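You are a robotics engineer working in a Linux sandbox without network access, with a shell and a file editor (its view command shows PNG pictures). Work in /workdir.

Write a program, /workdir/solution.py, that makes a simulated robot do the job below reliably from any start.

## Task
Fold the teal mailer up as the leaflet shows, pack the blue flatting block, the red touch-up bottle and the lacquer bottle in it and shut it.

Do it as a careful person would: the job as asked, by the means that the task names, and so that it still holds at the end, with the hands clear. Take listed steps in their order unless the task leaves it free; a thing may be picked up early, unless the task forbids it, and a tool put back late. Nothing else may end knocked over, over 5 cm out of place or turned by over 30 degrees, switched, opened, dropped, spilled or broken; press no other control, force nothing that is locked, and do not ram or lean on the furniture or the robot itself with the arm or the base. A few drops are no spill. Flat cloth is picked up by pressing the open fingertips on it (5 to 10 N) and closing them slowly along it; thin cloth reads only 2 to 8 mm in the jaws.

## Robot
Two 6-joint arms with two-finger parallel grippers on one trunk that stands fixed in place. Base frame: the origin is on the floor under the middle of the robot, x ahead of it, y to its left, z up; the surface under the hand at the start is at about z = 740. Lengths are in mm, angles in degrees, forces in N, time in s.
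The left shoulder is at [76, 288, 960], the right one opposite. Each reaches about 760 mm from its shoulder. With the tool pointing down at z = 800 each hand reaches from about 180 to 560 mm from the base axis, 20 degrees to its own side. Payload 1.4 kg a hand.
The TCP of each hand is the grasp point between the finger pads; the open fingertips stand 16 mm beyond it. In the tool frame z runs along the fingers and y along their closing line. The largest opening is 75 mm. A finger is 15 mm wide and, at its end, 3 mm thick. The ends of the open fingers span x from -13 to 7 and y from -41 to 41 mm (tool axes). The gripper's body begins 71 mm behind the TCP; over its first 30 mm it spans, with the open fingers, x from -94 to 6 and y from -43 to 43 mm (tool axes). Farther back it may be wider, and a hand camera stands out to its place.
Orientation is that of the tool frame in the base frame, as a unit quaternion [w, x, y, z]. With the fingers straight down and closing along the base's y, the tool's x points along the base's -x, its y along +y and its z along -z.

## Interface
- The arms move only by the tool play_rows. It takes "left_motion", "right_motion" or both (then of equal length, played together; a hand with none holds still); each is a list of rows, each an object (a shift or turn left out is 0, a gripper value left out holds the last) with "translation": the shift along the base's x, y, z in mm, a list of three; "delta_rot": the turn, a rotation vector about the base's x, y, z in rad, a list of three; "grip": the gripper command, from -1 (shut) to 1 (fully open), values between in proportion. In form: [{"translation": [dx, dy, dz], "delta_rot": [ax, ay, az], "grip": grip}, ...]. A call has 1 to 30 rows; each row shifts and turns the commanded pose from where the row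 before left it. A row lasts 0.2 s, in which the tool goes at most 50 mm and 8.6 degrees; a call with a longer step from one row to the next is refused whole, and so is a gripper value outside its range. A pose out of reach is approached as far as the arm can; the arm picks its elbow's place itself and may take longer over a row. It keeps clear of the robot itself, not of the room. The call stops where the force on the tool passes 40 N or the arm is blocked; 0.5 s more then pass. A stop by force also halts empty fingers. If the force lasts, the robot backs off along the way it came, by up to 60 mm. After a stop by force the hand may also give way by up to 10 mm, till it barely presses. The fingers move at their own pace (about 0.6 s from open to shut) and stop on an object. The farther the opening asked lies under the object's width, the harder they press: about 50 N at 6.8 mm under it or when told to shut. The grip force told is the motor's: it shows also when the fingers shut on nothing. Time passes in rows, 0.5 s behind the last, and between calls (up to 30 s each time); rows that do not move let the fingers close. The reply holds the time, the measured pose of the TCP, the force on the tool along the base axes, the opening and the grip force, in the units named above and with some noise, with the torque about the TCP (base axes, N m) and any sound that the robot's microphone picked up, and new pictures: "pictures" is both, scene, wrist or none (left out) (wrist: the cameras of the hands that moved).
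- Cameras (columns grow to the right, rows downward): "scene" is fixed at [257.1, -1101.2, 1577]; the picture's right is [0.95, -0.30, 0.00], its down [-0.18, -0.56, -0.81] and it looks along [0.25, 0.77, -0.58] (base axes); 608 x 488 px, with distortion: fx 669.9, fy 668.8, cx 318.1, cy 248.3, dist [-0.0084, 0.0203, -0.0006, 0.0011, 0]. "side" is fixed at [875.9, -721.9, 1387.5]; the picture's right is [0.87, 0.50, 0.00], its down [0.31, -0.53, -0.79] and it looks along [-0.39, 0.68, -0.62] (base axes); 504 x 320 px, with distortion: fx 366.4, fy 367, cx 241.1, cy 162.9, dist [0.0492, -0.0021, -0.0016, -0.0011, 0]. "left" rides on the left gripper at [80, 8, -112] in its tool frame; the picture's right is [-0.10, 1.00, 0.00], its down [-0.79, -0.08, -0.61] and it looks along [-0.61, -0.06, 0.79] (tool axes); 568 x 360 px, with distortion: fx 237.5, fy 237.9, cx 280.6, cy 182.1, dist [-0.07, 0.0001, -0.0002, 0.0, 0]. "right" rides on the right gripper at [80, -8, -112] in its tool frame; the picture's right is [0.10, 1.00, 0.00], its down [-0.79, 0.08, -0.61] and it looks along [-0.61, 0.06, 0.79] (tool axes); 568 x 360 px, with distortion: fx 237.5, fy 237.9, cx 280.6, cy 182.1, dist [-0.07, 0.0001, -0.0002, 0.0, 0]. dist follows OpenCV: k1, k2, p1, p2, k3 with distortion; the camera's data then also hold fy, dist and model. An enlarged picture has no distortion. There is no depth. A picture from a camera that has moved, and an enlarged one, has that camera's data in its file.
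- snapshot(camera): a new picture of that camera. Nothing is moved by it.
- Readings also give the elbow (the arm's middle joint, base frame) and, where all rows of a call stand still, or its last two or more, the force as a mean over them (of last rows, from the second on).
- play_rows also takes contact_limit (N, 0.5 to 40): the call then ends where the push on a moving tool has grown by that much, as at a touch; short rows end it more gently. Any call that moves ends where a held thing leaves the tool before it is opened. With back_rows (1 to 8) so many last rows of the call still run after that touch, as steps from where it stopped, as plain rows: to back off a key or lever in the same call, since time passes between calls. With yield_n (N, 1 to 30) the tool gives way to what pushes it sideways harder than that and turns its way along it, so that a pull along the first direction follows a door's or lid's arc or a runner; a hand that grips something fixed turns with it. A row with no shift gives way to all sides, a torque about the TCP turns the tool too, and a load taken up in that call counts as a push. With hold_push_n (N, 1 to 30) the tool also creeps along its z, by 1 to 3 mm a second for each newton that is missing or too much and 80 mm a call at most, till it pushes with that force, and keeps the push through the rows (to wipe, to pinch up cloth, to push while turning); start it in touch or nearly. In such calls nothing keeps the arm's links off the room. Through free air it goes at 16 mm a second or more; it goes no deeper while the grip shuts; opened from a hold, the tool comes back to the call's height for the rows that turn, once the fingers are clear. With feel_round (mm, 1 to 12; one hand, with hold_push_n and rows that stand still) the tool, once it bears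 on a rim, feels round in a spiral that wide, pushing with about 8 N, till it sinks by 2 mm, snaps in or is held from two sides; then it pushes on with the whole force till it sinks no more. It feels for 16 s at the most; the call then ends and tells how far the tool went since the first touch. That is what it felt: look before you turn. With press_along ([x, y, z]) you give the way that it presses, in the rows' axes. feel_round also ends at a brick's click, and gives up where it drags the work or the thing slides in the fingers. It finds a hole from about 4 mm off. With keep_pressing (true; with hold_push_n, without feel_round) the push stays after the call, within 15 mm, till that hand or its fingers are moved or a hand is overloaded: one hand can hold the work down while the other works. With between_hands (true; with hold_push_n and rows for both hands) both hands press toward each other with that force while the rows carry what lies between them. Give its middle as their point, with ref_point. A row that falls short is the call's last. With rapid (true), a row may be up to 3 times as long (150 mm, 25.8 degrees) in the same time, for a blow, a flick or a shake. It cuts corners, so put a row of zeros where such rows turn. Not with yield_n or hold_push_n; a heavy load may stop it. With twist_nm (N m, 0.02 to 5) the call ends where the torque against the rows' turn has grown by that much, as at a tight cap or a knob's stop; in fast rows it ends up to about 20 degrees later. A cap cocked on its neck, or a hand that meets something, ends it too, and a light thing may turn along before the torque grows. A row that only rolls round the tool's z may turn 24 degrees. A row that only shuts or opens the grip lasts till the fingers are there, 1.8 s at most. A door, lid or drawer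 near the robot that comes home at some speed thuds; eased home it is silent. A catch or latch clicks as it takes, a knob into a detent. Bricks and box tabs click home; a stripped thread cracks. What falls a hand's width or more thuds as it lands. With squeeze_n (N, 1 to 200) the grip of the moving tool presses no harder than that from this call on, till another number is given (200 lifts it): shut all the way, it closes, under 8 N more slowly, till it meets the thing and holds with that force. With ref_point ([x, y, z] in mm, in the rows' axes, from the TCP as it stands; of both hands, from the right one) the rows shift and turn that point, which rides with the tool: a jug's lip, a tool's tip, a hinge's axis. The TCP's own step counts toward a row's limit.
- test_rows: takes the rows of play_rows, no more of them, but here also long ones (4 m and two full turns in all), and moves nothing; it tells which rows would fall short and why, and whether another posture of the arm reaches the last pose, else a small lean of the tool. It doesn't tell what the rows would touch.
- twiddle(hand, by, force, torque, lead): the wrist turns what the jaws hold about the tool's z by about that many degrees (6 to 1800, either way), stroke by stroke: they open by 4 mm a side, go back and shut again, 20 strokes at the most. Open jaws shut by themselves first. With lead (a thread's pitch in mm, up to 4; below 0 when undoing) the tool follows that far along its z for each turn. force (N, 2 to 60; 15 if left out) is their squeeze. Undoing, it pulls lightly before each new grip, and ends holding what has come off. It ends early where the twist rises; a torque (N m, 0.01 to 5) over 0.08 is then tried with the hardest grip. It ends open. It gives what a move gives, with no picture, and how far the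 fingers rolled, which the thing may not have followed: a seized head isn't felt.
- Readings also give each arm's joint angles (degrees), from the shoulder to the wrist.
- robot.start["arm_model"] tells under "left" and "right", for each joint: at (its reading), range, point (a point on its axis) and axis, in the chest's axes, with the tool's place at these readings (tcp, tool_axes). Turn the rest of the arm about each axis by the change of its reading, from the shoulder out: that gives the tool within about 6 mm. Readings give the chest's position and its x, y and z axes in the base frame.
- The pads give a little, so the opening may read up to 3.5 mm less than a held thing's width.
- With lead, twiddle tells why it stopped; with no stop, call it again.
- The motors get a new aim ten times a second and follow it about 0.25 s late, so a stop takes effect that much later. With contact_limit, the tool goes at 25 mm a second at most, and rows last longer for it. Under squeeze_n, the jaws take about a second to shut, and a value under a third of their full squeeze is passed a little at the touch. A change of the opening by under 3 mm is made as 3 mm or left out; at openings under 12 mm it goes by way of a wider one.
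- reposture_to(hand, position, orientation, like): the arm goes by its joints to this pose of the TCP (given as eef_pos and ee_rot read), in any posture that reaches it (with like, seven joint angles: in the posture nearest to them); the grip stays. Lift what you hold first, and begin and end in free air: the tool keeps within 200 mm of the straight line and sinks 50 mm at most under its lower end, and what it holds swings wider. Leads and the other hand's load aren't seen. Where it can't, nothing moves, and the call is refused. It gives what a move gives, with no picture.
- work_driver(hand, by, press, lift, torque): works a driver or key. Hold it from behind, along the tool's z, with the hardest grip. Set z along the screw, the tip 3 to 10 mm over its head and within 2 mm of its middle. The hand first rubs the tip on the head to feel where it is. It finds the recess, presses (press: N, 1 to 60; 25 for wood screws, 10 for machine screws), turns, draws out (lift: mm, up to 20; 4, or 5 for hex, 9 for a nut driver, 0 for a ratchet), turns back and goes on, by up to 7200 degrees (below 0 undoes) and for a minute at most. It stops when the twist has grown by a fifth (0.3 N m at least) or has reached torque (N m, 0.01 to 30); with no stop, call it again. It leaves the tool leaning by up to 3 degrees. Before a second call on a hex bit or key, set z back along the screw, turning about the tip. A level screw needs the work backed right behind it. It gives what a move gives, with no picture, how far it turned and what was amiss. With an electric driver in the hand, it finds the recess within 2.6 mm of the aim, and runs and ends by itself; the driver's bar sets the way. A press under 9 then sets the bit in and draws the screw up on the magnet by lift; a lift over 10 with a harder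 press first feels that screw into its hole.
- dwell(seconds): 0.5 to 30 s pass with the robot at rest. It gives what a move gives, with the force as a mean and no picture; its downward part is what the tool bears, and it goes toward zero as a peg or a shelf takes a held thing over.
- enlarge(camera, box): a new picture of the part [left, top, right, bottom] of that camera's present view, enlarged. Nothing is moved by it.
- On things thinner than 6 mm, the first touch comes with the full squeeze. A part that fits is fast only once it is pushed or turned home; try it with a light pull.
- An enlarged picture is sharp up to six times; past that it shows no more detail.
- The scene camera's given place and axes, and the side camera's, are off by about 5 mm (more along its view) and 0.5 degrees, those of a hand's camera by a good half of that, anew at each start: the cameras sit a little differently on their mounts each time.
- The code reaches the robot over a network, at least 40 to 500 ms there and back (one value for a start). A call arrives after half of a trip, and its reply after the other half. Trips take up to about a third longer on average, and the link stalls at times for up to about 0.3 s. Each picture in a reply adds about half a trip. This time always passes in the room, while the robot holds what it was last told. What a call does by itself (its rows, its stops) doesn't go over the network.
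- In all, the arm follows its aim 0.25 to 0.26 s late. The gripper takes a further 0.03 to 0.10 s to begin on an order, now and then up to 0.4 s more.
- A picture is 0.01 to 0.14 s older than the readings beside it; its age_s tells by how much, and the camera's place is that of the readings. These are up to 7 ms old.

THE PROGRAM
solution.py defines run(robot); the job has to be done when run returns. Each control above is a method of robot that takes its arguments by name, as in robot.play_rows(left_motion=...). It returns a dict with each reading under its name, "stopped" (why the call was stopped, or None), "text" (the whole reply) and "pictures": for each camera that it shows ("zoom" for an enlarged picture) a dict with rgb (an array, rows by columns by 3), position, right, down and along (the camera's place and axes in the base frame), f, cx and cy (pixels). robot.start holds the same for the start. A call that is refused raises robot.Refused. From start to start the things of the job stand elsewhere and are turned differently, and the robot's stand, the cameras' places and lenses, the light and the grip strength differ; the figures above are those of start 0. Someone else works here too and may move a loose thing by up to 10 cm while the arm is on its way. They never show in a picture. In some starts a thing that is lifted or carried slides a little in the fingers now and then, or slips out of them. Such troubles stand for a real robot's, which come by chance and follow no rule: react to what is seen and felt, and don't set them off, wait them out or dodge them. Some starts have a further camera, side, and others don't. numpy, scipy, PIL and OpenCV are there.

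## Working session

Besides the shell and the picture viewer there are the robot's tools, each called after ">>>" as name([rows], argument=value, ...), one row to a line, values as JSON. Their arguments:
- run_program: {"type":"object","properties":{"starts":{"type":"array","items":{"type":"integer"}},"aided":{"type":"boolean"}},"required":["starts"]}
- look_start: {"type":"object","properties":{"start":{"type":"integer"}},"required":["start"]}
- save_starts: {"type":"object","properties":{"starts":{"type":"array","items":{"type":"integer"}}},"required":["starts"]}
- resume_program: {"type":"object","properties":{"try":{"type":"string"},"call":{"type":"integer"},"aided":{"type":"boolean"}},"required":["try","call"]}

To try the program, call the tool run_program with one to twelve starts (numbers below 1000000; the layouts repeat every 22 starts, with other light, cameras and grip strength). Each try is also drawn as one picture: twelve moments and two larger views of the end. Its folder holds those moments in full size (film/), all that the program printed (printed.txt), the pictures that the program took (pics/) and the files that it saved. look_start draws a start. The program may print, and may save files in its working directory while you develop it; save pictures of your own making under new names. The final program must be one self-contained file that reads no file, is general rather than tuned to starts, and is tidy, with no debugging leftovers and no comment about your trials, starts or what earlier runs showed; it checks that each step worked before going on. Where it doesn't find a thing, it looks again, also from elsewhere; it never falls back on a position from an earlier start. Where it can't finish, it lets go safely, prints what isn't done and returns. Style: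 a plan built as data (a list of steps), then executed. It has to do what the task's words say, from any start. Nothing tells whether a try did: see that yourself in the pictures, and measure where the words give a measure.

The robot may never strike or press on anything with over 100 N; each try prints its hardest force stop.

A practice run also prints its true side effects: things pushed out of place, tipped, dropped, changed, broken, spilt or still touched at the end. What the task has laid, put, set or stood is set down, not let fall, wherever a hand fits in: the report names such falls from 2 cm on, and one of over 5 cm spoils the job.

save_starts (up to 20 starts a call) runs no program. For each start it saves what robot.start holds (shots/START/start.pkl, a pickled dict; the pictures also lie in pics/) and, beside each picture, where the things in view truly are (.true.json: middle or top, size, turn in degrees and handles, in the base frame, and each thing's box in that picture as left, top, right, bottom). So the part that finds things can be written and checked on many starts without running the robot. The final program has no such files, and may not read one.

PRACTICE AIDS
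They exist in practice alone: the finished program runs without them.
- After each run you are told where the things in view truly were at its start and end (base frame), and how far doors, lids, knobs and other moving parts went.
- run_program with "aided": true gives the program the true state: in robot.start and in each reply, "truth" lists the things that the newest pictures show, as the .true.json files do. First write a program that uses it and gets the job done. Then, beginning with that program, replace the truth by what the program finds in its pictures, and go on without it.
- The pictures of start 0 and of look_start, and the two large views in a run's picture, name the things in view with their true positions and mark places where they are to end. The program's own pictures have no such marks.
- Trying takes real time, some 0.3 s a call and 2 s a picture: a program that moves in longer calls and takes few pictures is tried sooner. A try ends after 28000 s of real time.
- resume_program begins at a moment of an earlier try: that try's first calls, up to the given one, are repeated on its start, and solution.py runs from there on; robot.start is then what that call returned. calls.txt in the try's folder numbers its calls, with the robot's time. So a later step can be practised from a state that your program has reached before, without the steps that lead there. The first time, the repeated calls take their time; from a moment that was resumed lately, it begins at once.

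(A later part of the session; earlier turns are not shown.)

```bash
cd /workdir; cat src/e_rig.py src/f_steps.py
```

```text
# ---------------------------------------------------------------- moving and looking

class Rig:
    """The robot, moved in true poses."""

    def __init__(self, robot):
        self.robot = robot
        self.arms = {hand: Arm(hand, robot.start) for hand in HANDS}
        self.known = Estimate(self.arms)
        self.fixed = {name: View(name, picture) for name, picture in robot.start["pictures"].items() if name not in HANDS}
        self.things = make_things()
        self.edge = None
        self.holder = None
        self.stopped = None
        self.clicks = 0

    @property
    def mailer(self):
        return self.known.mailer

    def take(self, reply):
        self.clicks += sum(line.count("click") for line in reply["text"].split("\n") if line.startswith("heard"))
        for arm in self.arms.values():
            if arm.name + "_eef_pos" in reply:
                arm.read(reply)
        return reply

    def line(self, hand, poses, step=35.0, swing=7.0):
        """Poses a row apart, on straight lines from the hand's present aim through the given ones."""
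        (p, R), path = self.arms[hand].aim, []
        for p_next, R_next in poses:
            change = rotvec(R_next @ R.T)
            n = int(np.ceil(max(np.linalg.norm(p_next - p) / step, np.degrees(np.linalg.norm(change)) / swing, 0.5)))
            path += [(p + (p_next - p) * t, rot(change * t) @ R) for t in np.arange(1, n + 1) / n]
            p, R = p_next, R_next
        return path

    def play(self, paths, gaps=None, pushes=None, **options):
        """Run paths {hand: poses}, together. False if it was cut short.

        gaps {hand: opening, or one for each pose}; pushes {hand: force to build up on the way and then keep}.
        """
        n = max(len(path) for path in paths.values())
        rows = {}
        for hand, path in paths.items():
            arm, gap = self.arms[hand], (gaps or {}).get(hand)
            push = (pushes or {}).get(hand)
            push = arm.push if push is None else push
            p, R = arm.command
            rows[hand] = []
            for i in range(n):
                k = (i * len(path)) // n
                p_next, R_next = arm.command_for(*path[k], arm.push + (push - arm.push) * (i + 1) / n)
                shift, change = p_next - p, rotvec(R_next @ R.T)
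                shift *= min(1, 48 / (np.linalg.norm(shift) + 1e-9))
                change *= min(1, 0.147 / (np.linalg.norm(change) + 1e-9))
                row = {"translation": shift.tolist(), "delta_rot": change.tolist()}
                if gap is not None:
                    row["grip"] = float(np.clip((gap if np.isscalar(gap) else gap[k]) / 37.5 - 1, -1, 1))
                rows[hand].append(row)
                p, R = p + shift, rot(change) @ R
            arm.command, arm.aim, arm.push = (p, R), path[-1], push
        for first in range(0, n, 30):
            try:
                reply = self.take(self.robot.play_rows(**{h + "_motion": r[first:first + 30] for h, r in rows.items()}, **options))
                self.stopped = reply["stopped"] or ("out of reach" if "out of reach" in reply["text"] else None)
            except self.robot.Refused as refusal:
                self.stopped = str(refusal)
            if self.stopped:
                for hand in paths:
                    self.arms[hand].resync()
                return False
        return True

    def move(self, hand, *poses, gap=None, push=None, step=35.0, swing=7.0, **options):
        return self.play({hand: self.line(hand, poses, step, swing)}, {hand: gap}, {hand: push}, **options)

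    def bear(self, hand, push, rows=5):
        return self.play({hand: [self.arms[hand].aim] * rows}, pushes={hand: push})

    def recover(self, hand):
        """After a stop the robot's command isn't known exactly: set it anew, in free air."""
        arm = self.arms[hand]
        if getattr(arm, "unsure", False):
            p, R = arm.command_for(*arm.aim)
            self.take(self.robot.reposture_to(hand=hand, position=p.tolist(), like=np.insert(arm.q, 2, 0).tolist(),
                                              orientation=np.roll(Rotation.from_matrix(R).as_quat(), 1).tolist()))
            arm.command, arm.unsure = (p, R), False

    def shift(self, hand, by, **options):
        p, R = self.arms[hand].aim
        return self.move(hand, (p + by, R), **options)

    def grip(self, hand, gap, **options):
        return self.play({hand: [self.arms[hand].aim] * 2}, {hand: gap}, **options)

    def wait(self, seconds):
        self.take(self.robot.dwell(seconds=seconds))

    def picture(self, name, around=None, half=300.0):
        if name in HANDS:
            arm = self.arms[name]
            for _ in range(4):
                before = arm.read_p
                reply = self.take(self.robot.snapshot(camera=name))
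                if np.linalg.norm(arm.read_p - before) < 0.6:
                    break
                note("  unsteady", np.linalg.norm(arm.read_p - before))
            return self.known.place(View(name, reply["pictures"][name], arm))
        if around is None:
            return self.known.place(View(name, self.take(self.robot.snapshot(camera=name))["pictures"][name]))
        camera = self.known.place(self.fixed[name])
        size = camera.size / 2 * min(1, 2 * half * camera.f[0] / np.linalg.norm(around - camera.p) / camera.size[0])
        middle = np.clip(camera.project(around), size, camera.size - size)
        box = [int(round(value)) for value in np.r_[middle - size, middle + size]]
        return self.known.place(View(name, self.take(self.robot.enlarge(camera=name, box=box))["pictures"]["zoom"]))

    def look(self, *cameras, tries=0):
        """Fit the mailer to new pictures. The arms' errors may change with it, and their aims are kept true."""
        before = {hand: arm.drift(arm.aim_q, arm.error) for hand, arm in self.arms.items()}
        views = [self.picture(name, self.mailer.at(0, 30, 40)) for name in cameras]
        self.shares = self.known.fit_any(views, tries)
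        for hand, arm in self.arms.items():
            (R0, t0), (R1, t1), (p, R) = before[hand], arm.drift(arm.aim_q, arm.error), arm.aim
            arm.aim = (R1 @ R0.T @ (p - t0) + t1, R1 @ R0.T @ R)
        return views


# ---------------------------------------------------------------- steps
AHEAD = vec(1, 0, 0)
TOWARD_ROBOT = -AHEAD
NO_PUSH = np.zeros(3)
OVERHANG = 36


def rest_pose(hand):
    return vec(290, 330 * OUTWARD[hand], 960), tool(-UP, vec(0, 1, 0), TOWARD_ROBOT)


def reaching(arm, point, tilt, roll=0):
    """Fingers leaning away from the arm's base, the camera on the near side unless rolled."""
    out = unit([*(point - arm.base)[:2], 0])
    return tool(leaning(out, tilt), np.cross(UP, out), -out - UP) @ turn(UP, roll * OUTWARD[arm.name])


def steepest(arm, point, roll=0):
    """Fingertips at a point, leaning no more than the reach asks for."""
    for tilt in range(0, 61, 4):
        pose = tip_at(point, reaching(arm, point, tilt, roll))
        if arm.inverse(*pose)[1] > 12:
            return pose
    raise Trouble(f"the {arm.name} hand cannot reach {point.round()}")


def watching(arm, target, distance, tilt, roll):
    """A pose from which the hand's camera looks at a target."""
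    R = reaching(arm, target, tilt, roll)
    return target - R @ (vec(80, 0, -112) + distance * vec(-0.61, 0, 0.79)), R


def rest(rig, *hands):
    hands = hands or HANDS
    paths = {}
    for hand in hands:
        p, R = rig.arms[hand].aim
        paths[hand] = rig.line(hand, [(vec(p[0], p[1], max(p[2], 880)), R), rest_pose(hand)])
    rig.play(paths)
    for hand in hands:
        rig.recover(hand)


def find_blank(rig):
    """Look from the resting place, and from others if the blank is not seen well enough from there."""
    rest(rig)
    for x, y in [(None, None)] + LOOKOUTS:
        views = [rig.picture(hand) if x is None else look_out(rig, hand, x, max(y, 200)) for hand in HANDS]
        m, share = match_blank(views + [rig.picture("scene")])
        note("blank", m.state[[0, 1, 5]], share, truth_of("teal mailer"))
        if share > 0.65:
            rig.known.suppose({"x": (m["x"], 15), "y": (m["y"], 15), "z": (TABLE, 0), "yaw": (m["yaw"], 3)})
            rig.look("scene", tries=40)
            return
    raise Trouble("the blank is nowhere to be seen")


def calibrate(rig):
    """Look at the flat blank from several sides, which tells how the arms' readings are off."""
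    first = rig.edge is None
    rig.known.doubt_cameras()
    moved(rig, 10)
    for hand in HANDS:
        arm, count, shares = rig.arms[hand], 0, []
        rest(rig, OTHER[hand])
        for tilt, roll in ((0, 0), (20, 0), (15, 70), (35, 60), (15, -60)):
            for distance in (260, 320, 380, 440):
                p, R = watching(arm, rig.mailer.at(0, 40), distance, tilt, roll)
                if p[2] > TABLE + 85 and arm.inverse(p, R)[1] > 8:
                    rig.move(hand, (p, R), gap=75)
                    if first and count < 3:
                        rig.known.fit_fingertips(rig.picture(hand))
                    rig.look(hand, tries=80 if first and count < 3 else 0)
                    shares.append(rig.shares[0])
                    count += 1
                    break
        note(hand, shares, rig.mailer.state[[0, 1, 5]], truth_of("teal mailer"))
    rig.known.trust_cameras()
    rest(rig)


def edge_profile(view, xs):
    """For each x, along how much of that line the picture shows the bench beginning."""
    pixels = view.project(bench_grid(np.r_[xs[0] - vec(3, 2, 1), xs, xs[-1] + vec(1, 2, 3)], np.arange(-380, 500, 4)))
    colour = np.log(view.sample(view.image, pixels) + 15)
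    usable = view.shows(pixels) & (view.sample(cv2.dilate(view.teal, np.ones((5, 5))), pixels) < 0.04)
    usable = usable[:, 6:] & usable[:, :-6] & (view.sample(view.colours["bench"], pixels)[:, 6:] > 0.5)
    change = cv2.blur(colour[:, 6:] - colour[:, :-6], (1, 7))
    change = np.linalg.norm(change, axis=2) + 2 * np.abs(change[..., 0] - change[..., 2])
    return np.convolve((change / (change + 0.3) * ramp(change, 0.08, 0.2) * usable).mean(0), np.ones(5) / 5, "same")


def find_bench_edge(rig):
    """The bench's front edge is the line that three cameras agree on. A look from right above it tells it exactly."""
    xs = np.arange(170, min(400, rig.mailer.at(0, BALANCE.imag)[0]))
    profiles = [edge_profile(rig.picture(name), xs) for name in ("scene", *HANDS)]
    agreed = sum(np.sqrt(np.convolve(profile, np.hanning(19), "same")) for profile in profiles)
    rough = xs[agreed.argmax()]
    rig.move("left", (vec(rough + 30, 90, 900), tool(-UP, AHEAD, vec(0, 1, 0))))
    near = rough + np.arange(-14, 15)
    close = edge_profile(rig.picture("left"), near)
    rig.edge = float(near[close.argmax()])
    note("edge", rig.edge, close.max(), rough, agreed.max(), agreed[np.abs(xs - rough) > 20].max(), [(xs[p.argmax()], p.max()) for p in profiles])
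    rest(rig, "left")


def fingertip_at(arm, point):
    """Shut fingertips at a point, leaning no more than the reach asks for."""
    tilt = np.clip((np.linalg.norm((point - arm.base)[:2]) - 450) / 4, 0, 48)
    return tip_at(point, reaching(arm, point, tilt), CORNER)


def settle(rig, hand, goal, axes=(1, 1, 1), offset=TIP, within=2.0, tries=3, step=8):
    """The soft arm stops short: ask for more till a point of the hand is at its goal."""
    for _ in range(tries):
        miss = (goal - rig.arms[hand].tip(offset)) * axes
        if np.linalg.norm(miss) < within:
            break
        rig.shift(hand, miss * min(1, 20 / np.linalg.norm(miss)), step=step)


def trace(rig, hand, legs, most=28.0, **options):
    """Go through legs of (pose, gap) rows. What the fingertips lag by after one leg is made up for in the next."""
    arm, extra = rig.arms[hand], np.zeros(3)
    for leg in legs:
        rig.play({hand: [(p + extra, R) for (p, R), _ in leg]}, {hand: [gap for _, gap in leg]}, **options)
        p, R = leg[-1][0]
        lag = p + R @ TIP - arm.tip()
        extra = limited(extra + 0.8 * lag, most)
        note("lag", lag @ rig.mailer.R, arm.gap), peek(rig, "scene")


def sweep(rig, hand, against, facing, angles, force, most=25.0):
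    """Push a panel round its crease, asking for more wherever the fingertips lag behind the arc."""
    arm, extra = rig.arms[hand], np.zeros(3)
    for angle in angles:
        p, R = against(angle)
        for _ in range(3):
            rig.move(hand, (p + extra, R), step=6, push=force * facing(angle))
            lag = p + R @ TIP - arm.tip()
            extra = np.clip(limited(extra + 0.7 * lag, most), vec(-most, -most, -6), most)
            if np.linalg.norm(lag) < (3 if angle == angles[-1] else 7):
                break


def press_on(rig, hand, point, R, force=12, gap=0, hover=60):
    rig.move(hand, tip_at(point + hover * UP, R), gap=gap)
    rig.recover(hand)
    rig.move(hand, tip_at(point + 10 * UP, R), step=20)
    rig.move(hand, tip_at(point, R), step=4)
    rig.bear(hand, -force * UP, 6)


def lift_off(rig, hand, height=80):
    p, R = rig.arms[hand].pose()
    rig.move(hand, (p + 3 * UP, R), (p + 8 * UP, R), push=NO_PUSH)
    rig.shift(hand, (height - 8) * UP)


BALANCE = 55j
HULL = np.array([s * u + 1j * v for s in (-1, 1) for u, v in ((82, -114), (126, -100), (220, -44), (220, 44), (129, 182), (60, 262))])
PUSHES = [(s * u + 1j * v, s * du + 1j * dv) for s in (-1, 1) for u, v, du, dv in (
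    (45, -114, 0, 1), (126.5, -80, -1, 0), (190, -45, 0, 1), (219.5, 22, -1, 0), (219.5, -22, -1, 0), (190, 45, 0, -1),
    (129.5, 168, -1, 0), (105, 191, -0.34, -0.94), (69.4, 232, -1, 0), (25, 267, 0, -1))]


def spin(degrees):
    return np.exp(1j * np.radians(degrees))


def off_the_blank(u, v):
    """How far points lie outside the flat blank."""
    return np.minimum.reduce([np.maximum(np.abs(u) - half, np.abs(v - middle) - depth)
                              for half, middle, depth in ((220, 0, 50), (130, 44, 158), (70, 238, 29))])


def pushed(rig, middle, yaw, steps=26):
    """What pushing on an edge would do to the flat blank, 10 mm a step. Places on the bench are complex numbers here.

    For each push and step: where the fingertip is, the blank's middle and yaw, and the hand that can do it.
    """
    lever = np.repeat([point - BALANCE for point, _ in PUSHES], 3)
    normal = np.repeat([way for _, way in PUSHES], 3)
    way = 10 * normal * np.tile(spin(vec(-20, 0, 20)), len(PUSHES))
    rate = np.degrees((np.conj(lever) * way).imag / (135 ** 2 + np.abs(lever) ** 2))
    yaws = yaw + rate[:, None] * np.arange(steps + 1)
    contact = middle + spin(yaw) * lever[:, None] + np.cumsum(spin(yaws) * way[:, None], 1) - spin(yaw) * way[:, None]
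    finger = contact - 6 * spin(yaws) * normal[:, None]
    finger[:, 0] -= 18 * spin(yaw) * normal
    middles = contact - spin(yaws) * lever[:, None]
    far = np.array([np.maximum.accumulate(np.abs(finger - complex(*rig.arms[hand].base[:2])), 1) for hand in HANDS])
    hull = middles[..., None] + spin(yaws)[..., None] * (HULL - BALANCE)
    outside = np.maximum.reduce([170 - hull.real, hull.real - rig.edge - 460, np.abs(hull.imag) - 300]).max(2).clip(0)
    worse = np.maximum.accumulate((outside - outside[:, :1]).clip(0), 1)
    possible = (far.min(0) < 620) & (np.minimum.accumulate(finger.real, 1) > rig.edge + 18)
    for thing in rig.things:
        place = complex(*thing.p[:2])
        local = (place - middles) / spin(yaws) + BALANCE
        pushed_along = (20 + thing.size[0] / 2 - off_the_blank(local.real, local.imag)).clip(0)
        worse += np.maximum.accumulate((pushed_along - pushed_along[:, :1]).clip(0), 1)
        possible &= np.minimum.accumulate(np.abs(finger - place), 1) > 60
    effort = np.where(possible, 2 * worse + 0.4 * np.arange(steps + 1) + 0.1 * (far.min(0) - 500).clip(0), np.inf)
    return finger, middles, yaws, far.argmin(0), effort


def turn_blank(rig):
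    """Push the flat blank round till its front faces the robot, a little way in from the edge of the bench."""
    goal = rig.edge + 114 + 55 + 35

    def miss(middle, yaw):
        return 2.5 * np.abs(wrap(yaw + 90)) + np.abs(middle - goal)

    for _ in range(12):
        m = rig.mailer
        middle = complex(*m.at(0, BALANCE.imag)[:2])
        if abs(wrap(m["yaw"] + 90)) < 14 and -25 < (middle - goal).real < 70 and abs(middle.imag) < 50:
            return
        finger, middles, yaws, hands, effort = pushed(rig, middle, m["yaw"])
        now = miss(middles, yaws) + effort
        choices = []
        for push in np.argsort(now[:, 2:].min(1))[:30]:
            for n in {2 + now[push, 2:].argmin(), 8, 16}:
                after = pushed(rig, middles[push, n], yaws[push, n])
                then = (miss(*after[1:3]) + after[4]).min() + effort[push, n]
                choices.append((then + 0.4 * now[push, n], push, n))
        _, push, n = min(choices)
        hand = HANDS[hands[push, n]]
        arm, path = rig.arms[hand], [vec(z.real, z.imag, TABLE) for z in finger[push, :n + 1]]
        origin = middles[push, n] - spin(yaws[push, n]) * BALANCE
        note("stroke", hand, m.local(path[0]), path[0], path[-1], vec(origin.real, origin.imag, wrap(yaws[push, n])))
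        rest(rig, OTHER[hand])
        touch_down(rig, {hand: path[0]})
        rig.move(hand, *[fingertip_at(arm, point - 4 * UP) for point in path[1:]], step=15)
        lift_off(rig, hand, 150)
        for key, value, spread in (("x", origin.real, 8 + n), ("y", origin.imag, 8 + n), ("yaw", yaws[push, n], 3 + n / 2)):
            rig.known.expect(key, value, spread)
        rig.look("left", "right", "scene", tries=60)
    raise Trouble("the blank would not turn to face the robot")


def touch_down(rig, points):
    for height, step in ((60, 35), (10, 20), (-4, 4)):
        rig.play({hand: rig.line(hand, [fingertip_at(rig.arms[hand], point + height * UP)], step)
                  for hand, point in points.items()}, dict.fromkeys(points, 0))


def overhang_front(rig):
    """Both hands push on the side walls' far edges till the front wall stands out over the edge of the bench."""
    for _ in range(3):
        m = rig.mailer
        overhang = rig.edge - m.at(-45, -114)[0]
        note("overhang", overhang, m.state[[0, 1, 5]])
        if abs(overhang - OVERHANG) < 9 and abs(wrap(m["yaw"] + 90)) < 4:
            return
        starts = {hand: m.at(-185 * OUTWARD[hand], 45 + 24) for hand in HANDS}
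        ends = {hand: vec(rig.edge - OVERHANG + 4 + 114 + 45, m["y"] + 185 * OUTWARD[hand], TABLE) for hand in HANDS}
        touch_down(rig, starts)
        level = max(min(point[0] for point in starts.values()), ends["left"][0])
        for x in (level, ends["left"][0]):
            rig.play({h: rig.line(h, [fingertip_at(rig.arms[h], vec(x + 2, ends[h][1], TABLE - 4))], 8) for h in HANDS})
        for hand in HANDS:
            settle(rig, hand, ends[hand], (1, 0, 0), vec(8, 0, 16), within=1.5)
        rig.play({h: rig.line(h, [(rig.arms[h].pose()[0] + by, rig.arms[h].aim[1]) for by in (vec(8, 0, 6), vec(-60, 0, 140))]) for h in HANDS})
        for key, value, spread in (("x", rig.edge - OVERHANG + 114, 6), ("y", m["y"], 15), ("yaw", -90, 3)):
            rig.known.expect(key, value, spread)
        rig.look("left", "right", "scene", tries=30)
    raise Trouble("the blank would not slide to the edge of the bench")


def lower_tip(R, gap):
    """The inner corner of the lower fingertip, in the tool's axes."""
    return vec(0, -np.sign(R[2, 1]) * gap / 2, 16)
```

```bash
cd /workdir; cat src/g_walls.py src/h_sides.py src/i_lid.py
```

```text
PINCH_U, PINCH_HEIGHT, PINCH_LEAN = -50, 27, 30


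def pinch(rig, hand, closing=(), what="card"):
    """Shut the fingers, on the way through some poses, and check that they hold one thickness of card."""
    arm = rig.arms[hand]
    rig.play({hand: rig.line(hand, closing, 6) + [closing[-1] if closing else arm.aim] * 4}, {hand: 0})
    note("pinch", arm.gap)
    if not 1 < arm.gap < 5:
        raise Trouble(f"the {hand} hand missed the {what}")


def draw_back(rig, hand, by=60):
    rig.shift(hand, -by * rig.arms[hand].aim[1][:, 2], step=15)


def lift_blank(rig):
    """Pressing on the overhang tips the blank up, so that the right hand gets a finger under the end of a side wall."""
    m, left = rig.mailer, rig.arms["left"]
    spot = m.at(-45, -105, CARD)
    R = tool(leaning(TOWARD_ROBOT, np.clip((228 - spot[0]) / 1.8, 0, 33)), m.v, -m.u)
    side = tool(leaning(-m.u, 62), UP, -m.v)

    def under(u, gap, height=7):
        return tip_at(m.at(u, 12, height), side, lower_tip(side, gap))

    rig.move("right", under(250, 44, 70), under(240, 44, 15), gap=44)
    press_on(rig, "left", vec(rig.edge + 14, spot[1], spot[2]), R, 5)
    level = left.tip()[2]
    rig.move("left", tip_at(vec(rig.edge + 14, spot[1], level + 14), R), tip_at(vec(*spot[:2], level + 14), R), push=NO_PUSH, step=12)
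    settle(rig, "left", spot, (1, 1, 0))
    rig.shift("left", -14 * UP, step=4)
    settle(rig, "left", vec(0, 0, level - 0.3 * (rig.edge - left.tip()[0])), (0, 0, 1), within=1.2, tries=5, step=3)
    note("seesaw", level, left.tip(), rig.edge, left.force)
    rig.move("right", under(236, 44), step=5)
    settle(rig, "right", m.at(236, 12, 7), offset=lower_tip(side, 44))
    rig.move("right", under(195, 44), step=8)
    pinch(rig, "right", [under(195, 3, 10)], "side wall")
    rig.shift("left", -14 * R[:, 2], step=5)
    draw_back(rig, "left", 110)
    rest(rig, "left")
    to = Mailer.lying(min(425, rig.edge + 182), 0, -95)
    pitch = turn(-to.u, 18)
    R = to.R @ m.R.T @ side
    rig.move("right", tip_at(to.at(190, 12, 22), R), tip_at(to.at(190, 12, 40), pitch @ R), step=15, swing=4)
    rig.known.suppose({"x": (to["x"], 8), "y": (0, 8), "z": (TABLE + 22, 8), "tilt x": (-15 * to.u[0], 4), "tilt y": (15, 4), "yaw": (to["yaw"], 4),
                       "back": (8, 4), "lid": (7, 4), "right outer": (8, 5), "right top": (10, 5), "right inner": (10, 5),
                       "left outer": (0, 4), "front": (0, 2)})
    rig.move("left", watching(left, to.at(-20, -40, 30), 300, 20, 60))
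    rig.look("left", "scene", tries=40)


def wall_pose(m, crease, wall):
    """The pose that pinches the front wall, given a point on its crease and its angle from the bench."""
    level = unit([*m.v[:2], 0])
    up = unit(np.cross(np.cross(m.u, -level * cos(wall) + UP * sin(wall)), m.u))
    return tip_at(crease + PINCH_HEIGHT * up, tool(-up * cos(PINCH_LEAN) + m.u * sin(PINCH_LEAN), np.cross(up, m.u), -m.u))


def take_front(rig):
    m = rig.mailer
    tip = m.on("front", PINCH_U, -49 - PINCH_HEIGHT)
    R = wall_pose(m, tip, 47)[1]
    rig.move("left", tip_at(tip - 60 * R[:, 2] + 40 * UP, R), tip_at(tip - 60 * R[:, 2], R), gap=64)
    rig.move("left", tip_at(tip, R), step=12)
    pinch(rig, "left", what="front wall")
    rig.grip("right", 40)
    draw_back(rig, "right", 28)
    rig.move("right", tip_at(m.on("right inner", 245, 12) + 110 * UP, tool(leaning(-m.u, 35), m.v + UP, -m.u)))


def swung(m, floor, wall, lift=0):
    """The pose that holds the front wall, with the floor raised about the back crease. Both angles from the bench."""
    return wall_pose(m, m.at(PINCH_U, 49 - 98 * cos(floor), CARD / 2 + 98 * sin(floor) + lift), wall)


def work_place(rig):
    """Where the box is made: on the bench, and within both hands' reach up to the top of its lid."""
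    beyond = max(0, rig.edge - 324)
    return Mailer.lying(394 + beyond, -8 - beyond, -91)


def fold_back(rig):
    """Crease the back wall: it stays on the bench while the floor is swung over it by the front wall."""
    m, arm = Mailer.lying(342, -5, -77), rig.arms["left"]
    rig.move("left", swung(m, 22, 55), step=15, swing=4)
    press_on(rig, "right", m.at(50, 180, CARD), tool(leaning(-m.u + 0.2 * m.v, 35), m.v, -m.u), 14)
    for floor, wall in ((40, 58), (65, 72), (90, 88), (120, 104)):
        along = -m.v * cos(floor) + UP * sin(floor)
        rig.move("left", swung(m, floor, wall), step=9, swing=5, push=3 * np.cross(along, m.u) - 2.5 * along)
    rig.move("left", swung(m, 100, 92, 2), swung(m, 80, 78, 2), swung(m, 65, 66, 2), step=12, push=NO_PUSH)
    lift_off(rig, "right", 20)
    rig.shift("right", 110 * m.u + 15 * m.v + 110 * UP)
    rest(rig, "right")
    m = work_place(rig)
    rig.move("left", swung(m, 45, 50, 18), swung(m, 15, 45, 8), swung(m, 0, 55), swung(m, 0, 104), step=15)
    rig.move("left", swung(m, 0, 54), step=15)
    rig.grip("left", 24)
    draw_back(rig, "left", 70)
    rig.known.suppose({key: (0, 0) for key in Mailer.KEYS})
    rig.known.suppose({"x": (m["x"], 8), "y": (m["y"], 8), "z": (TABLE, 0), "yaw": (m["yaw"], 3), "front": (48, 8), "back": (55, 8), "lid": (0, 4)})
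    survey(rig)


def survey(rig, *hands, tries=30):
    """Draw the hands back to where their cameras see the whole mailer, and look."""
    hands = hands or HANDS
    poses = {hand: watching(rig.arms[hand], rig.mailer.at(-45 * OUTWARD[hand], 0, 45), 330, 5, 15) for hand in hands}
    rig.play({hand: rig.line(hand, [pose]) for hand, pose in poses.items()})
    for hand in hands:
        rig.recover(hand)
    rig.look(*hands, "scene", tries=tries)
    if max(rig.shares) < 0.2:
        raise Trouble("the mailer is not where it should be")


def check(rig, crease, least, most):
    if not least < rig.mailer[crease] < most:
        raise Trouble(f"the {crease} stands at {rig.mailer[crease]:.0f} degrees")


def moved(rig, by=5, **creases):
    """The mailer may have slid, and these creases are thought to rest at (angle, spread)."""
    rig.known.loosen(["x", "y"], by)
    rig.known.loosen(["yaw"], by / 2)
    rig.known.suppose({key.replace("_", " "): guess for key, guess in creases.items()})


def fold_front(rig):
    """Push the front wall well past upright, so that it springs back to about upright."""
    m = rig.mailer

    def along(angle):
        return UP * sin(angle) - m.v * cos(angle)

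    def against(angle, radius=47):
        point = m.at(-5, -49, CARD / 2) + radius * along(angle) - 4 * along(angle + 90)
        return tip_at(point, tool(leaning(m.v + 0.3 * m.u, np.interp(angle, (70, 148), (35, 50))), m.v, -m.u))

    first = m["front"]
    start = against(first - 27, 62)
    press_on(rig, "right", m.at(50, 24, CARD), tool(leaning(-m.u, 40), m.v, m.u), 20, hover=90)
    rig.move("left", (start[0] + 70 * UP - 30 * m.u, start[1]), start, gap=0)
    rig.move("left", against(first - 5), step=8)
    sweep(rig, "left", against, lambda angle: along(angle + 90), np.linspace(first + 18, 146, 6), 4)
    note(m.local(rig.arms["left"].tip()), rig.arms["left"].force, m.local(rig.arms["right"].tip())), peek(rig, "scene")
    rig.wait(25)
    rig.move("left", against(135), against(110), against(80), against(55, 70), step=12, push=NO_PUSH)
    rig.shift("left", 90 * UP - 70 * m.u)
    lift_off(rig, "right", 100)
    moved(rig, front=(82, 6), back=(None, 3))
    survey(rig)


def press_back(rig):
    """Draw the standing lid forward and press on the back wall, so that it is bent well past upright too."""
    m, arm = rig.mailer, rig.arms["right"]

    def behind(angle, radius=None, off=6):
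        radius = radius or np.interp(angle, (120, 135, 148), (135, 100, 58))
        return steepest(arm, m.at(15, 49 + radius * cos(angle) + off * sin(angle), radius * sin(angle) - off * cos(angle)))

    first = m["back"] + m["lid"] * 2 / 3
    press_on(rig, "left", m.at(-178, 10, CARD), tool(leaning(m.u, 40), m.v, -m.u), 12)
    rig.move("right", behind(100, 255), behind(80, 255), behind(first, 250, 25), gap=0)
    rig.move("right", behind(first, 240, 45), behind(first, 180, 45), step=15)
    rig.move("right", *[behind(angle, 180, 25) for angle in np.arange(first + 10, 80, 12)], behind(90, 180), behind(105, 165), behind(120), step=12)
    sweep(rig, "right", behind, lambda angle: -UP, (132, 142, 149, 153), 4, 20)
    note(m.local(arm.tip()), m.local(behind(153)[0] + behind(153)[1] @ TIP), arm.force), peek(rig, "scene", "left")
    rig.wait(25)
    rig.move("right", behind(135, 75), behind(120), behind(105, 165), behind(90, 185), behind(78, 190, 35), step=10, push=NO_PUSH)
    rig.move("right", behind(78, 250, 25))
    lift_off(rig, "left", 100)
    moved(rig, 3, back=(86, 6), lid=(0, 5))
    rig.move("right", behind(115, 260))
    survey(rig)


def hold_pose(m, hand):
    """The pose that pinches the upright front wall from the hand's own side, its wrist well out of the other's way."""
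    inward = m.u * OUTWARD[hand]
    return tip_at(m.at(-26 * OUTWARD[hand], -49, 37), tool(leaning(inward, 47), m.v, -inward))


def hold_front(rig, hand):
    """Pinch the front wall and bear down on it. A box that has strayed is drawn back to its place."""
    if rig.holder == hand:
        return
    let_go(rig)
    m, place = rig.mailer, work_place(rig)
    p, R = hold_pose(m, hand)
    out = -m.v * 35 * cos(m["front"])
    rig.move(hand, (p + out + 75 * UP, R), gap=40, squeeze_n=200)
    rig.move(hand, (p + out, R), step=12)
    settle(rig, hand, p + out, offset=np.zeros(3))
    pinch(rig, hand, [(p, R)], "front wall")
    rig.holder = hand
    strayed = np.linalg.norm(m.p - place.p) > 20 or abs(wrap(m["yaw"] - place["yaw"])) > 9
    if strayed:
        rig.move(hand, hold_pose(place, hand), step=6, swing=2)
        rig.known.suppose({key: (place[key], 5) for key in ("x", "y", "yaw")})
    rig.bear(hand, -10 * UP)
    moved(rig, 3, front=(90, 2))
    if strayed:
        survey(rig, OTHER[hand])


def let_go(rig):
    hand, rig.holder = rig.holder, None
    if hand:
        rig.bear(hand, NO_PUSH, 3)
        rig.grip(hand, 36)
        rig.shift(hand, 75 * UP, step=15)
        moved(rig, 2, front=(None, 4))
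        survey(rig)


def fold_ear(rig, hand, wall):
    m, name, s, t = rig.mailer, f"{hand} {wall} ear", -OUTWARD[hand], 1 if wall == "back" else -1
    hinge, arm = m.at(82.4 * s, t * (49 + 20 * cos(m[wall])), 15), rig.arms[hand]

    def along(angle):
        return s * m.u * cos(angle) - t * m.v * sin(angle)

    def against(angle, radius=33, off=4):
        R = tool(leaning(-s * m.u + m.v * (wall == "back") * angle / 450, 40), m.v, UP) @ turn(UP, -22 * s)
        return tip_at(hinge + radius * along(angle) - off * along(angle + 90), R)

    p, R = against(0, 33, 24)
    rig.move(hand, (p + 70 * s * m.u + 110 * UP - 90 * m.v * (wall == "back"), R), (p + 60 * s * m.u + 15 * UP, R), gap=0)
    rig.move(hand, (p, R), step=15)
    settle(rig, hand, p, offset=np.zeros(3), within=3)
    sweep(rig, hand, against, lambda angle: along(angle + 90), np.linspace(25, 145, 6), 2, 16)
    note(m.local(arm.tip()), m.local(against(145)[0] + against(145)[1] @ TIP), m.local(rig.arms[OTHER[hand]].tip())), peek(rig, hand)
    rig.wait(15)
    rig.move(hand, against(120), against(90), against(55, 36), step=10, push=NO_PUSH)
    rig.shift(hand, 60 * s * m.u + 60 * UP)
    moved(rig, 3, **{name: (80, 10), wall: (None, 4)})
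    survey(rig, hand)
def right_back(rig, hand):
    """Nudge the back wall upright by the lid's wing."""
    m, out = rig.mailer, -OUTWARD[hand] * rig.mailer.u
    R = tool(leaning(-out + 0.2 * m.v, 50), m.v, UP) @ turn(UP, 30 * OUTWARD[hand])

    def at(u, v):
        return tip_at(m.at(0, v, 118) + u * out, R)

    rig.move(hand, at(175, 0), at(165, 105), at(112, 105), gap=0)
    rig.move(hand, at(112, 36), step=10)
    rig.move(hand, at(112, 75), step=6)
    rig.move(hand, at(175, 75), at(215, 0))
    moved(rig, 1, back=(85, 4))


def close_side(rig, hand):
    """Raise the outer wall, then roll the inner wall down over the ears till its tab is in the floor."""
    m, arm, holder = rig.mailer, rig.arms[hand], OTHER[hand]
    inward = OUTWARD[hand] * m.u
    foot = m.at(0, -8) - 87.2 * inward

    def upper_tip(across, height, lean, gap):
        R = turn(np.cross(inward, UP), lean) @ tool(leaning(m.v, 28), m.u, -m.v)
        return tip_at(foot + across * inward + height * UP, R, CORNER + vec(0, np.sign(R[:, 1] @ inward) * gap / 2, 0))

    level = rig.arms[holder].aim
    roll, pivot = turn(np.cross(UP, inward), 7), m.p + 86 * inward
    rig.move(hand, upper_tip(-165, 90, 45, 0), upper_tip(-155, 25, 56, 0), gap=0)
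    rig.move(holder, (pivot + roll @ (level[0] - pivot), roll @ level[1]), push=NO_PUSH, step=4, swing=2)
    rig.move(hand, upper_tip(-150, 9, 56, 0), step=6)
    settle(rig, hand, foot - 150 * inward + 9 * UP, offset=CORNER, within=3)
    rig.move(hand, upper_tip(-114, 9, 56, 0), upper_tip(-105, 32, 56, 0), step=8)
    rig.move(holder, level, push=-10 * UP, step=3, swing=2)
    rig.move(hand, *[upper_tip(-102 * cos(angle) - 3, 102 * sin(angle), 56, 0) for angle in range(30, 91, 15)], step=12)
    stages = [(-3, 100, 56, 0), (-3, 99, 56, 25), (-2, 98, 56, 50), (17, 96, 54, 50), (31, 86, 50, 49), (38, 70, 36, 46),
              (38, 53, 20, 40), (35, 36, 10, 36), (32, 12, -5, 36)]
    steps = np.vstack([np.linspace(a, b, 5)[1:] for a, b in zip(stages, stages[1:])])
    rig.play({hand: [upper_tip(*step) for step in steps]}, {hand: steps[:, 3]})
    note(m.local(arm.tip(CORNER)), arm.gap), peek(rig, holder)
    clicks = rig.clicks
    rig.play({hand: [upper_tip(across, 20, -7, across + 6) for across in (20, 15, 10, 10, 10)]}, {hand: 0}, squeeze_n=12)
    for harder in (15, 20, 28, 40):
        if arm.gap > 14:
            rig.grip(hand, 0, squeeze_n=harder)
    note(m.local(arm.tip(CORNER)), arm.gap), peek(rig, holder)
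    for squeeze in (10, 16, 22, 10, 16, 26):
        rig.grip(hand, 17)
        rig.move(hand, upper_tip(11, 30, -2, 17), step=8)
        rig.grip(hand, 0, squeeze_n=squeeze)
        height = arm.tip()[2]
        note("sq", squeeze, m.local(arm.tip(CORNER)), arm.gap, rig.robot.last[hand + "_grip_force"], arm.force)
        for push in range(8, 41, 8):
            rig.move(hand, upper_tip(8, 20, -2, 10), step=3, push=-push * UP)
            note("   ", push, m.local(arm.tip(CORNER)), arm.gap, arm.force)
            if rig.clicks > clicks or rig.stopped or arm.tip()[2] < height - 9:
                break
        peek(rig, holder)
        rig.bear(hand, NO_PUSH, 3)
        if rig.clicks > clicks:
            break
    slid = (arm.tip() - m.at(-82.4 * OUTWARD[hand], 0)) @ m.u * m.u
    rig.known.suppose({"x": (m["x"] + slid[0], 3), "y": (m["y"] + slid[1], 3)})
    rig.grip(hand, 30, squeeze_n=200)
    rig.shift(hand, 65 * UP - 10 * m.v, step=15)
    if rig.clicks == clicks:
        moved(rig, 3, **{f"{hand} {name}": (50, 10) for name in ("outer", "top", "inner")})
        raise Trouble(f"the {hand} wall's tab would not click into the floor")
    moved(rig, 3, **{f"{hand} {name}": (90, 3) for name in ("outer", "top", "inner", "front ear", "back ear")}, back=(88, 2))
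    survey(rig, hand)


def seat_side(rig, hand):
    """Press on top of a side wall, so that its tab goes right home."""
    m, arm = rig.mailer, rig.arms[hand]
    top, inward = m.at(-80 * OUTWARD[hand], -3, 68), OUTWARD[hand] * m.u
    R = tool(leaning(m.v, 11), m.v, -inward)
    stand_by(rig, OTHER[hand])
    rig.move(hand, tip_at(top + 40 * UP, R), tip_at(top + 12 * UP, R), gap=0)
    settle(rig, hand, top + 10 * UP, within=1.5)
    rig.shift(hand, -10 * UP, step=4)
    rig.bear(hand, 3 * inward - 22 * UP, 12)
    note(m.local(arm.tip()), arm.force), peek(rig, OTHER[hand])
    rig.bear(hand, NO_PUSH)
    lift_off(rig, hand, 60)
    moved(rig, 3)
    survey(rig)
def stand_by(rig, hand):
    """Watch the box from the side, out of the other hand's way."""
    rig.move(hand, watching(rig.arms[hand], rig.mailer.at(-50 * OUTWARD[hand], 25, 70), 410, 15, 0))


def fold_wing(rig, hand, deepest=152):
    m, s, arm = rig.mailer, -OUTWARD[hand], rig.arms[hand]

    def along(angle):
        return s * m.u * cos(angle) - m.v * sin(angle)

    def against(angle, radius=41, off=4):
        R = tool(leaning(-s * m.u + m.v * (0.1 + angle / 400), 50), m.v, UP) @ turn(UP, -25 * s)
        return tip_at(m.at(74.4 * s, 49, 116) + radius * along(angle) - off * along(angle + 90), R)

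    p, R = against(0, 44, 26)
    rig.move(hand, (p + 80 * s * m.u + 20 * UP - 90 * m.v, R), (p + 60 * s * m.u, R), gap=0)
    rig.move(hand, (p, R), step=15)
    settle(rig, hand, p, offset=np.zeros(3), within=3)
    sweep(rig, hand, against, lambda angle: along(angle + 90), np.linspace(25, deepest, 6), 2, 16)
    note(m.local(arm.tip()), m.local(against(deepest)[0] + against(deepest)[1] @ TIP)), peek(rig, hand, "scene")
    rig.wait(15)
    rig.move(hand, against(130), against(95), against(55, 44), step=10, push=NO_PUSH)
    rig.shift(hand, 60 * s * m.u + 30 * UP - 30 * m.v)
    moved(rig, 3, **{f"{hand} wing": (88, 10)}, lid=(0, 5))
    survey(rig, hand)


def forward(m, angle):
    """The direction that is tipped so far from upright toward the box's front."""
    return UP * cos(angle) - m.v * sin(angle)


def along_lid(m, lid, radius=94.6):
    return m.at(-8, 49, 66.5) + radius * forward(m, lid)


def fold_tuck(rig):
    """Pinch the tuck flap and tip it forward, bearing down on the lid so that the box stays put."""
    m, arm = rig.mailer, rig.arms["right"]

    def holding(angle, lid, radius=22):
        up = forward(m, angle)
        return tip_at(along_lid(m, lid) + radius * up, tool(-up * cos(23) - m.u * sin(23), np.cross(up, m.u), m.u))

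    lid = m["lid"]
    stand_by(rig, "left")
    rig.move("right", holding(30, lid, 110), holding(8, lid, 75), gap=50)
    rig.move("right", holding(4, lid), step=12)
    settle(rig, "right", holding(4, lid)[0], offset=np.zeros(3), within=3)
    pinch(rig, "right", what="tuck flap")
    rig.move("right", holding(8, lid + 4), step=2, push=-5 * UP)
    rig.move("right", *[holding(angle, lid + 3) for angle in range(24, 85, 12)], step=8, swing=5)
    note(m.local(arm.tip()), arm.force), peek(rig, "scene")
    rig.wait(20)
    rig.move("right", holding(65, lid + 2), holding(48, lid), step=8, swing=6, push=NO_PUSH)
    rig.grip("right", 30)
    rig.move("right", holding(48, lid, 100), step=15)
    moved(rig, 5, tuck=(45, 8), lid=(0, 5))
    survey(rig, "right")


def spanning(m, tips):
    """The right hand's pose and opening that put its fingertips at two points."""
    closing = unit(tips[0] - tips[1])
    R = tool(np.cross(m.u, closing) * cos(25) - m.u * sin(25), closing, m.u)
    return tip_at(tips.mean(0), R, CORNER), np.linalg.norm(tips[0] - tips[1])


def straddle(rig, stages):
    """Lower the open right hand to the first pair of fingertip places, then take it through the others."""
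    m = rig.mailer
    (p, R), gap = spanning(m, stages[0])
    rig.move("right", (p + 42 * UP - 60 * m.v + 70 * m.u, R), (p + 42 * UP + 30 * m.u, R), (p + 30 * UP, R), gap=gap)
    settle(rig, "right", p + 22 * UP, offset=np.zeros(3))
    trace(rig, "right", [[spanning(m, tips) for tips in np.linspace(a, b, 5)[1:]]
                         for a, b in zip([stages[0] + 22 * UP, *stages], stages)])


BEHIND_BOX = [(-170, 0, 110, -0.1), (-150, 78, 60, -0.05), (-60, 78, 35, 0.05), (-10, 70, 28, 0.14)]


def behind_box(m, u, v, w, round_by):
    return tip_at(m.at(u, v, w), tool(leaning(m.u - round_by * m.v, 50), UP + 0.1 * m.v, -m.v), CORNER)


def back_up(rig):
    """Stand the left hand's fingertips behind the back wall, so that the box cannot slide away."""
    m = rig.mailer
    rig.move("left", *[behind_box(m, *place) for place in BEHIND_BOX], gap=0)
    settle(rig, "left", m.at(-10, 62, 28), offset=CORNER)
    rig.shift("left", -12 * m.v, step=3)
    note(m.local(rig.arms["left"].tip(CORNER)))
    moved(rig, 3)
    rig.look("right", "scene")


def shut_lid(rig):
    """Straddle the tuck's crease, which bends the flap right in, and bring the lid down like that."""
    m = rig.mailer

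    def on_tuck(lid, tuck, radius):
        return along_lid(m, lid) + radius * forward(m, lid + tuck) + 1.5 * forward(m, lid + tuck - 90)

    def on_lid(lid, radius=56):
        return along_lid(m, lid, radius) - 1.5 * forward(m, lid + 90)

    def level(near):
        return near, near + (53 - m.local(near)[1]) * m.v

    stages = [level(on_tuck(m["lid"] - 2, m["tuck"], 40)), level(on_tuck(2, 72, 42)), (on_tuck(8, 97, 45), on_lid(8, 84))]
    stages += [(on_tuck(lid, tuck, near), on_lid(lid, far)) for lid, tuck, near, far in (
        (22, 110, 46, 68), (37, 115, 46, 60), (50, 118, 46, 57), (60, 118, 40, 56), (70, 112, 28, 56))]
    stages += [(m.at(-8, v, w), on_lid(lid)) for lid, v, w in ((78, -56, 74), (85, -68, 72), (91, -72, 68))]
    straddle(rig, np.array(stages))
    rig.bear("right", -8 * UP)
    rig.wait(20)
    lift_off(rig, "right", 60)
    rig.move("left", *[behind_box(m, *place) for place in BEHIND_BOX[::-1]], step=15)
    moved(rig, 5, lid=(88, 6), tuck=(90, 3), left_wing=(90, 2), right_wing=(90, 2))
    survey(rig)
    peek(rig, "scene")
```

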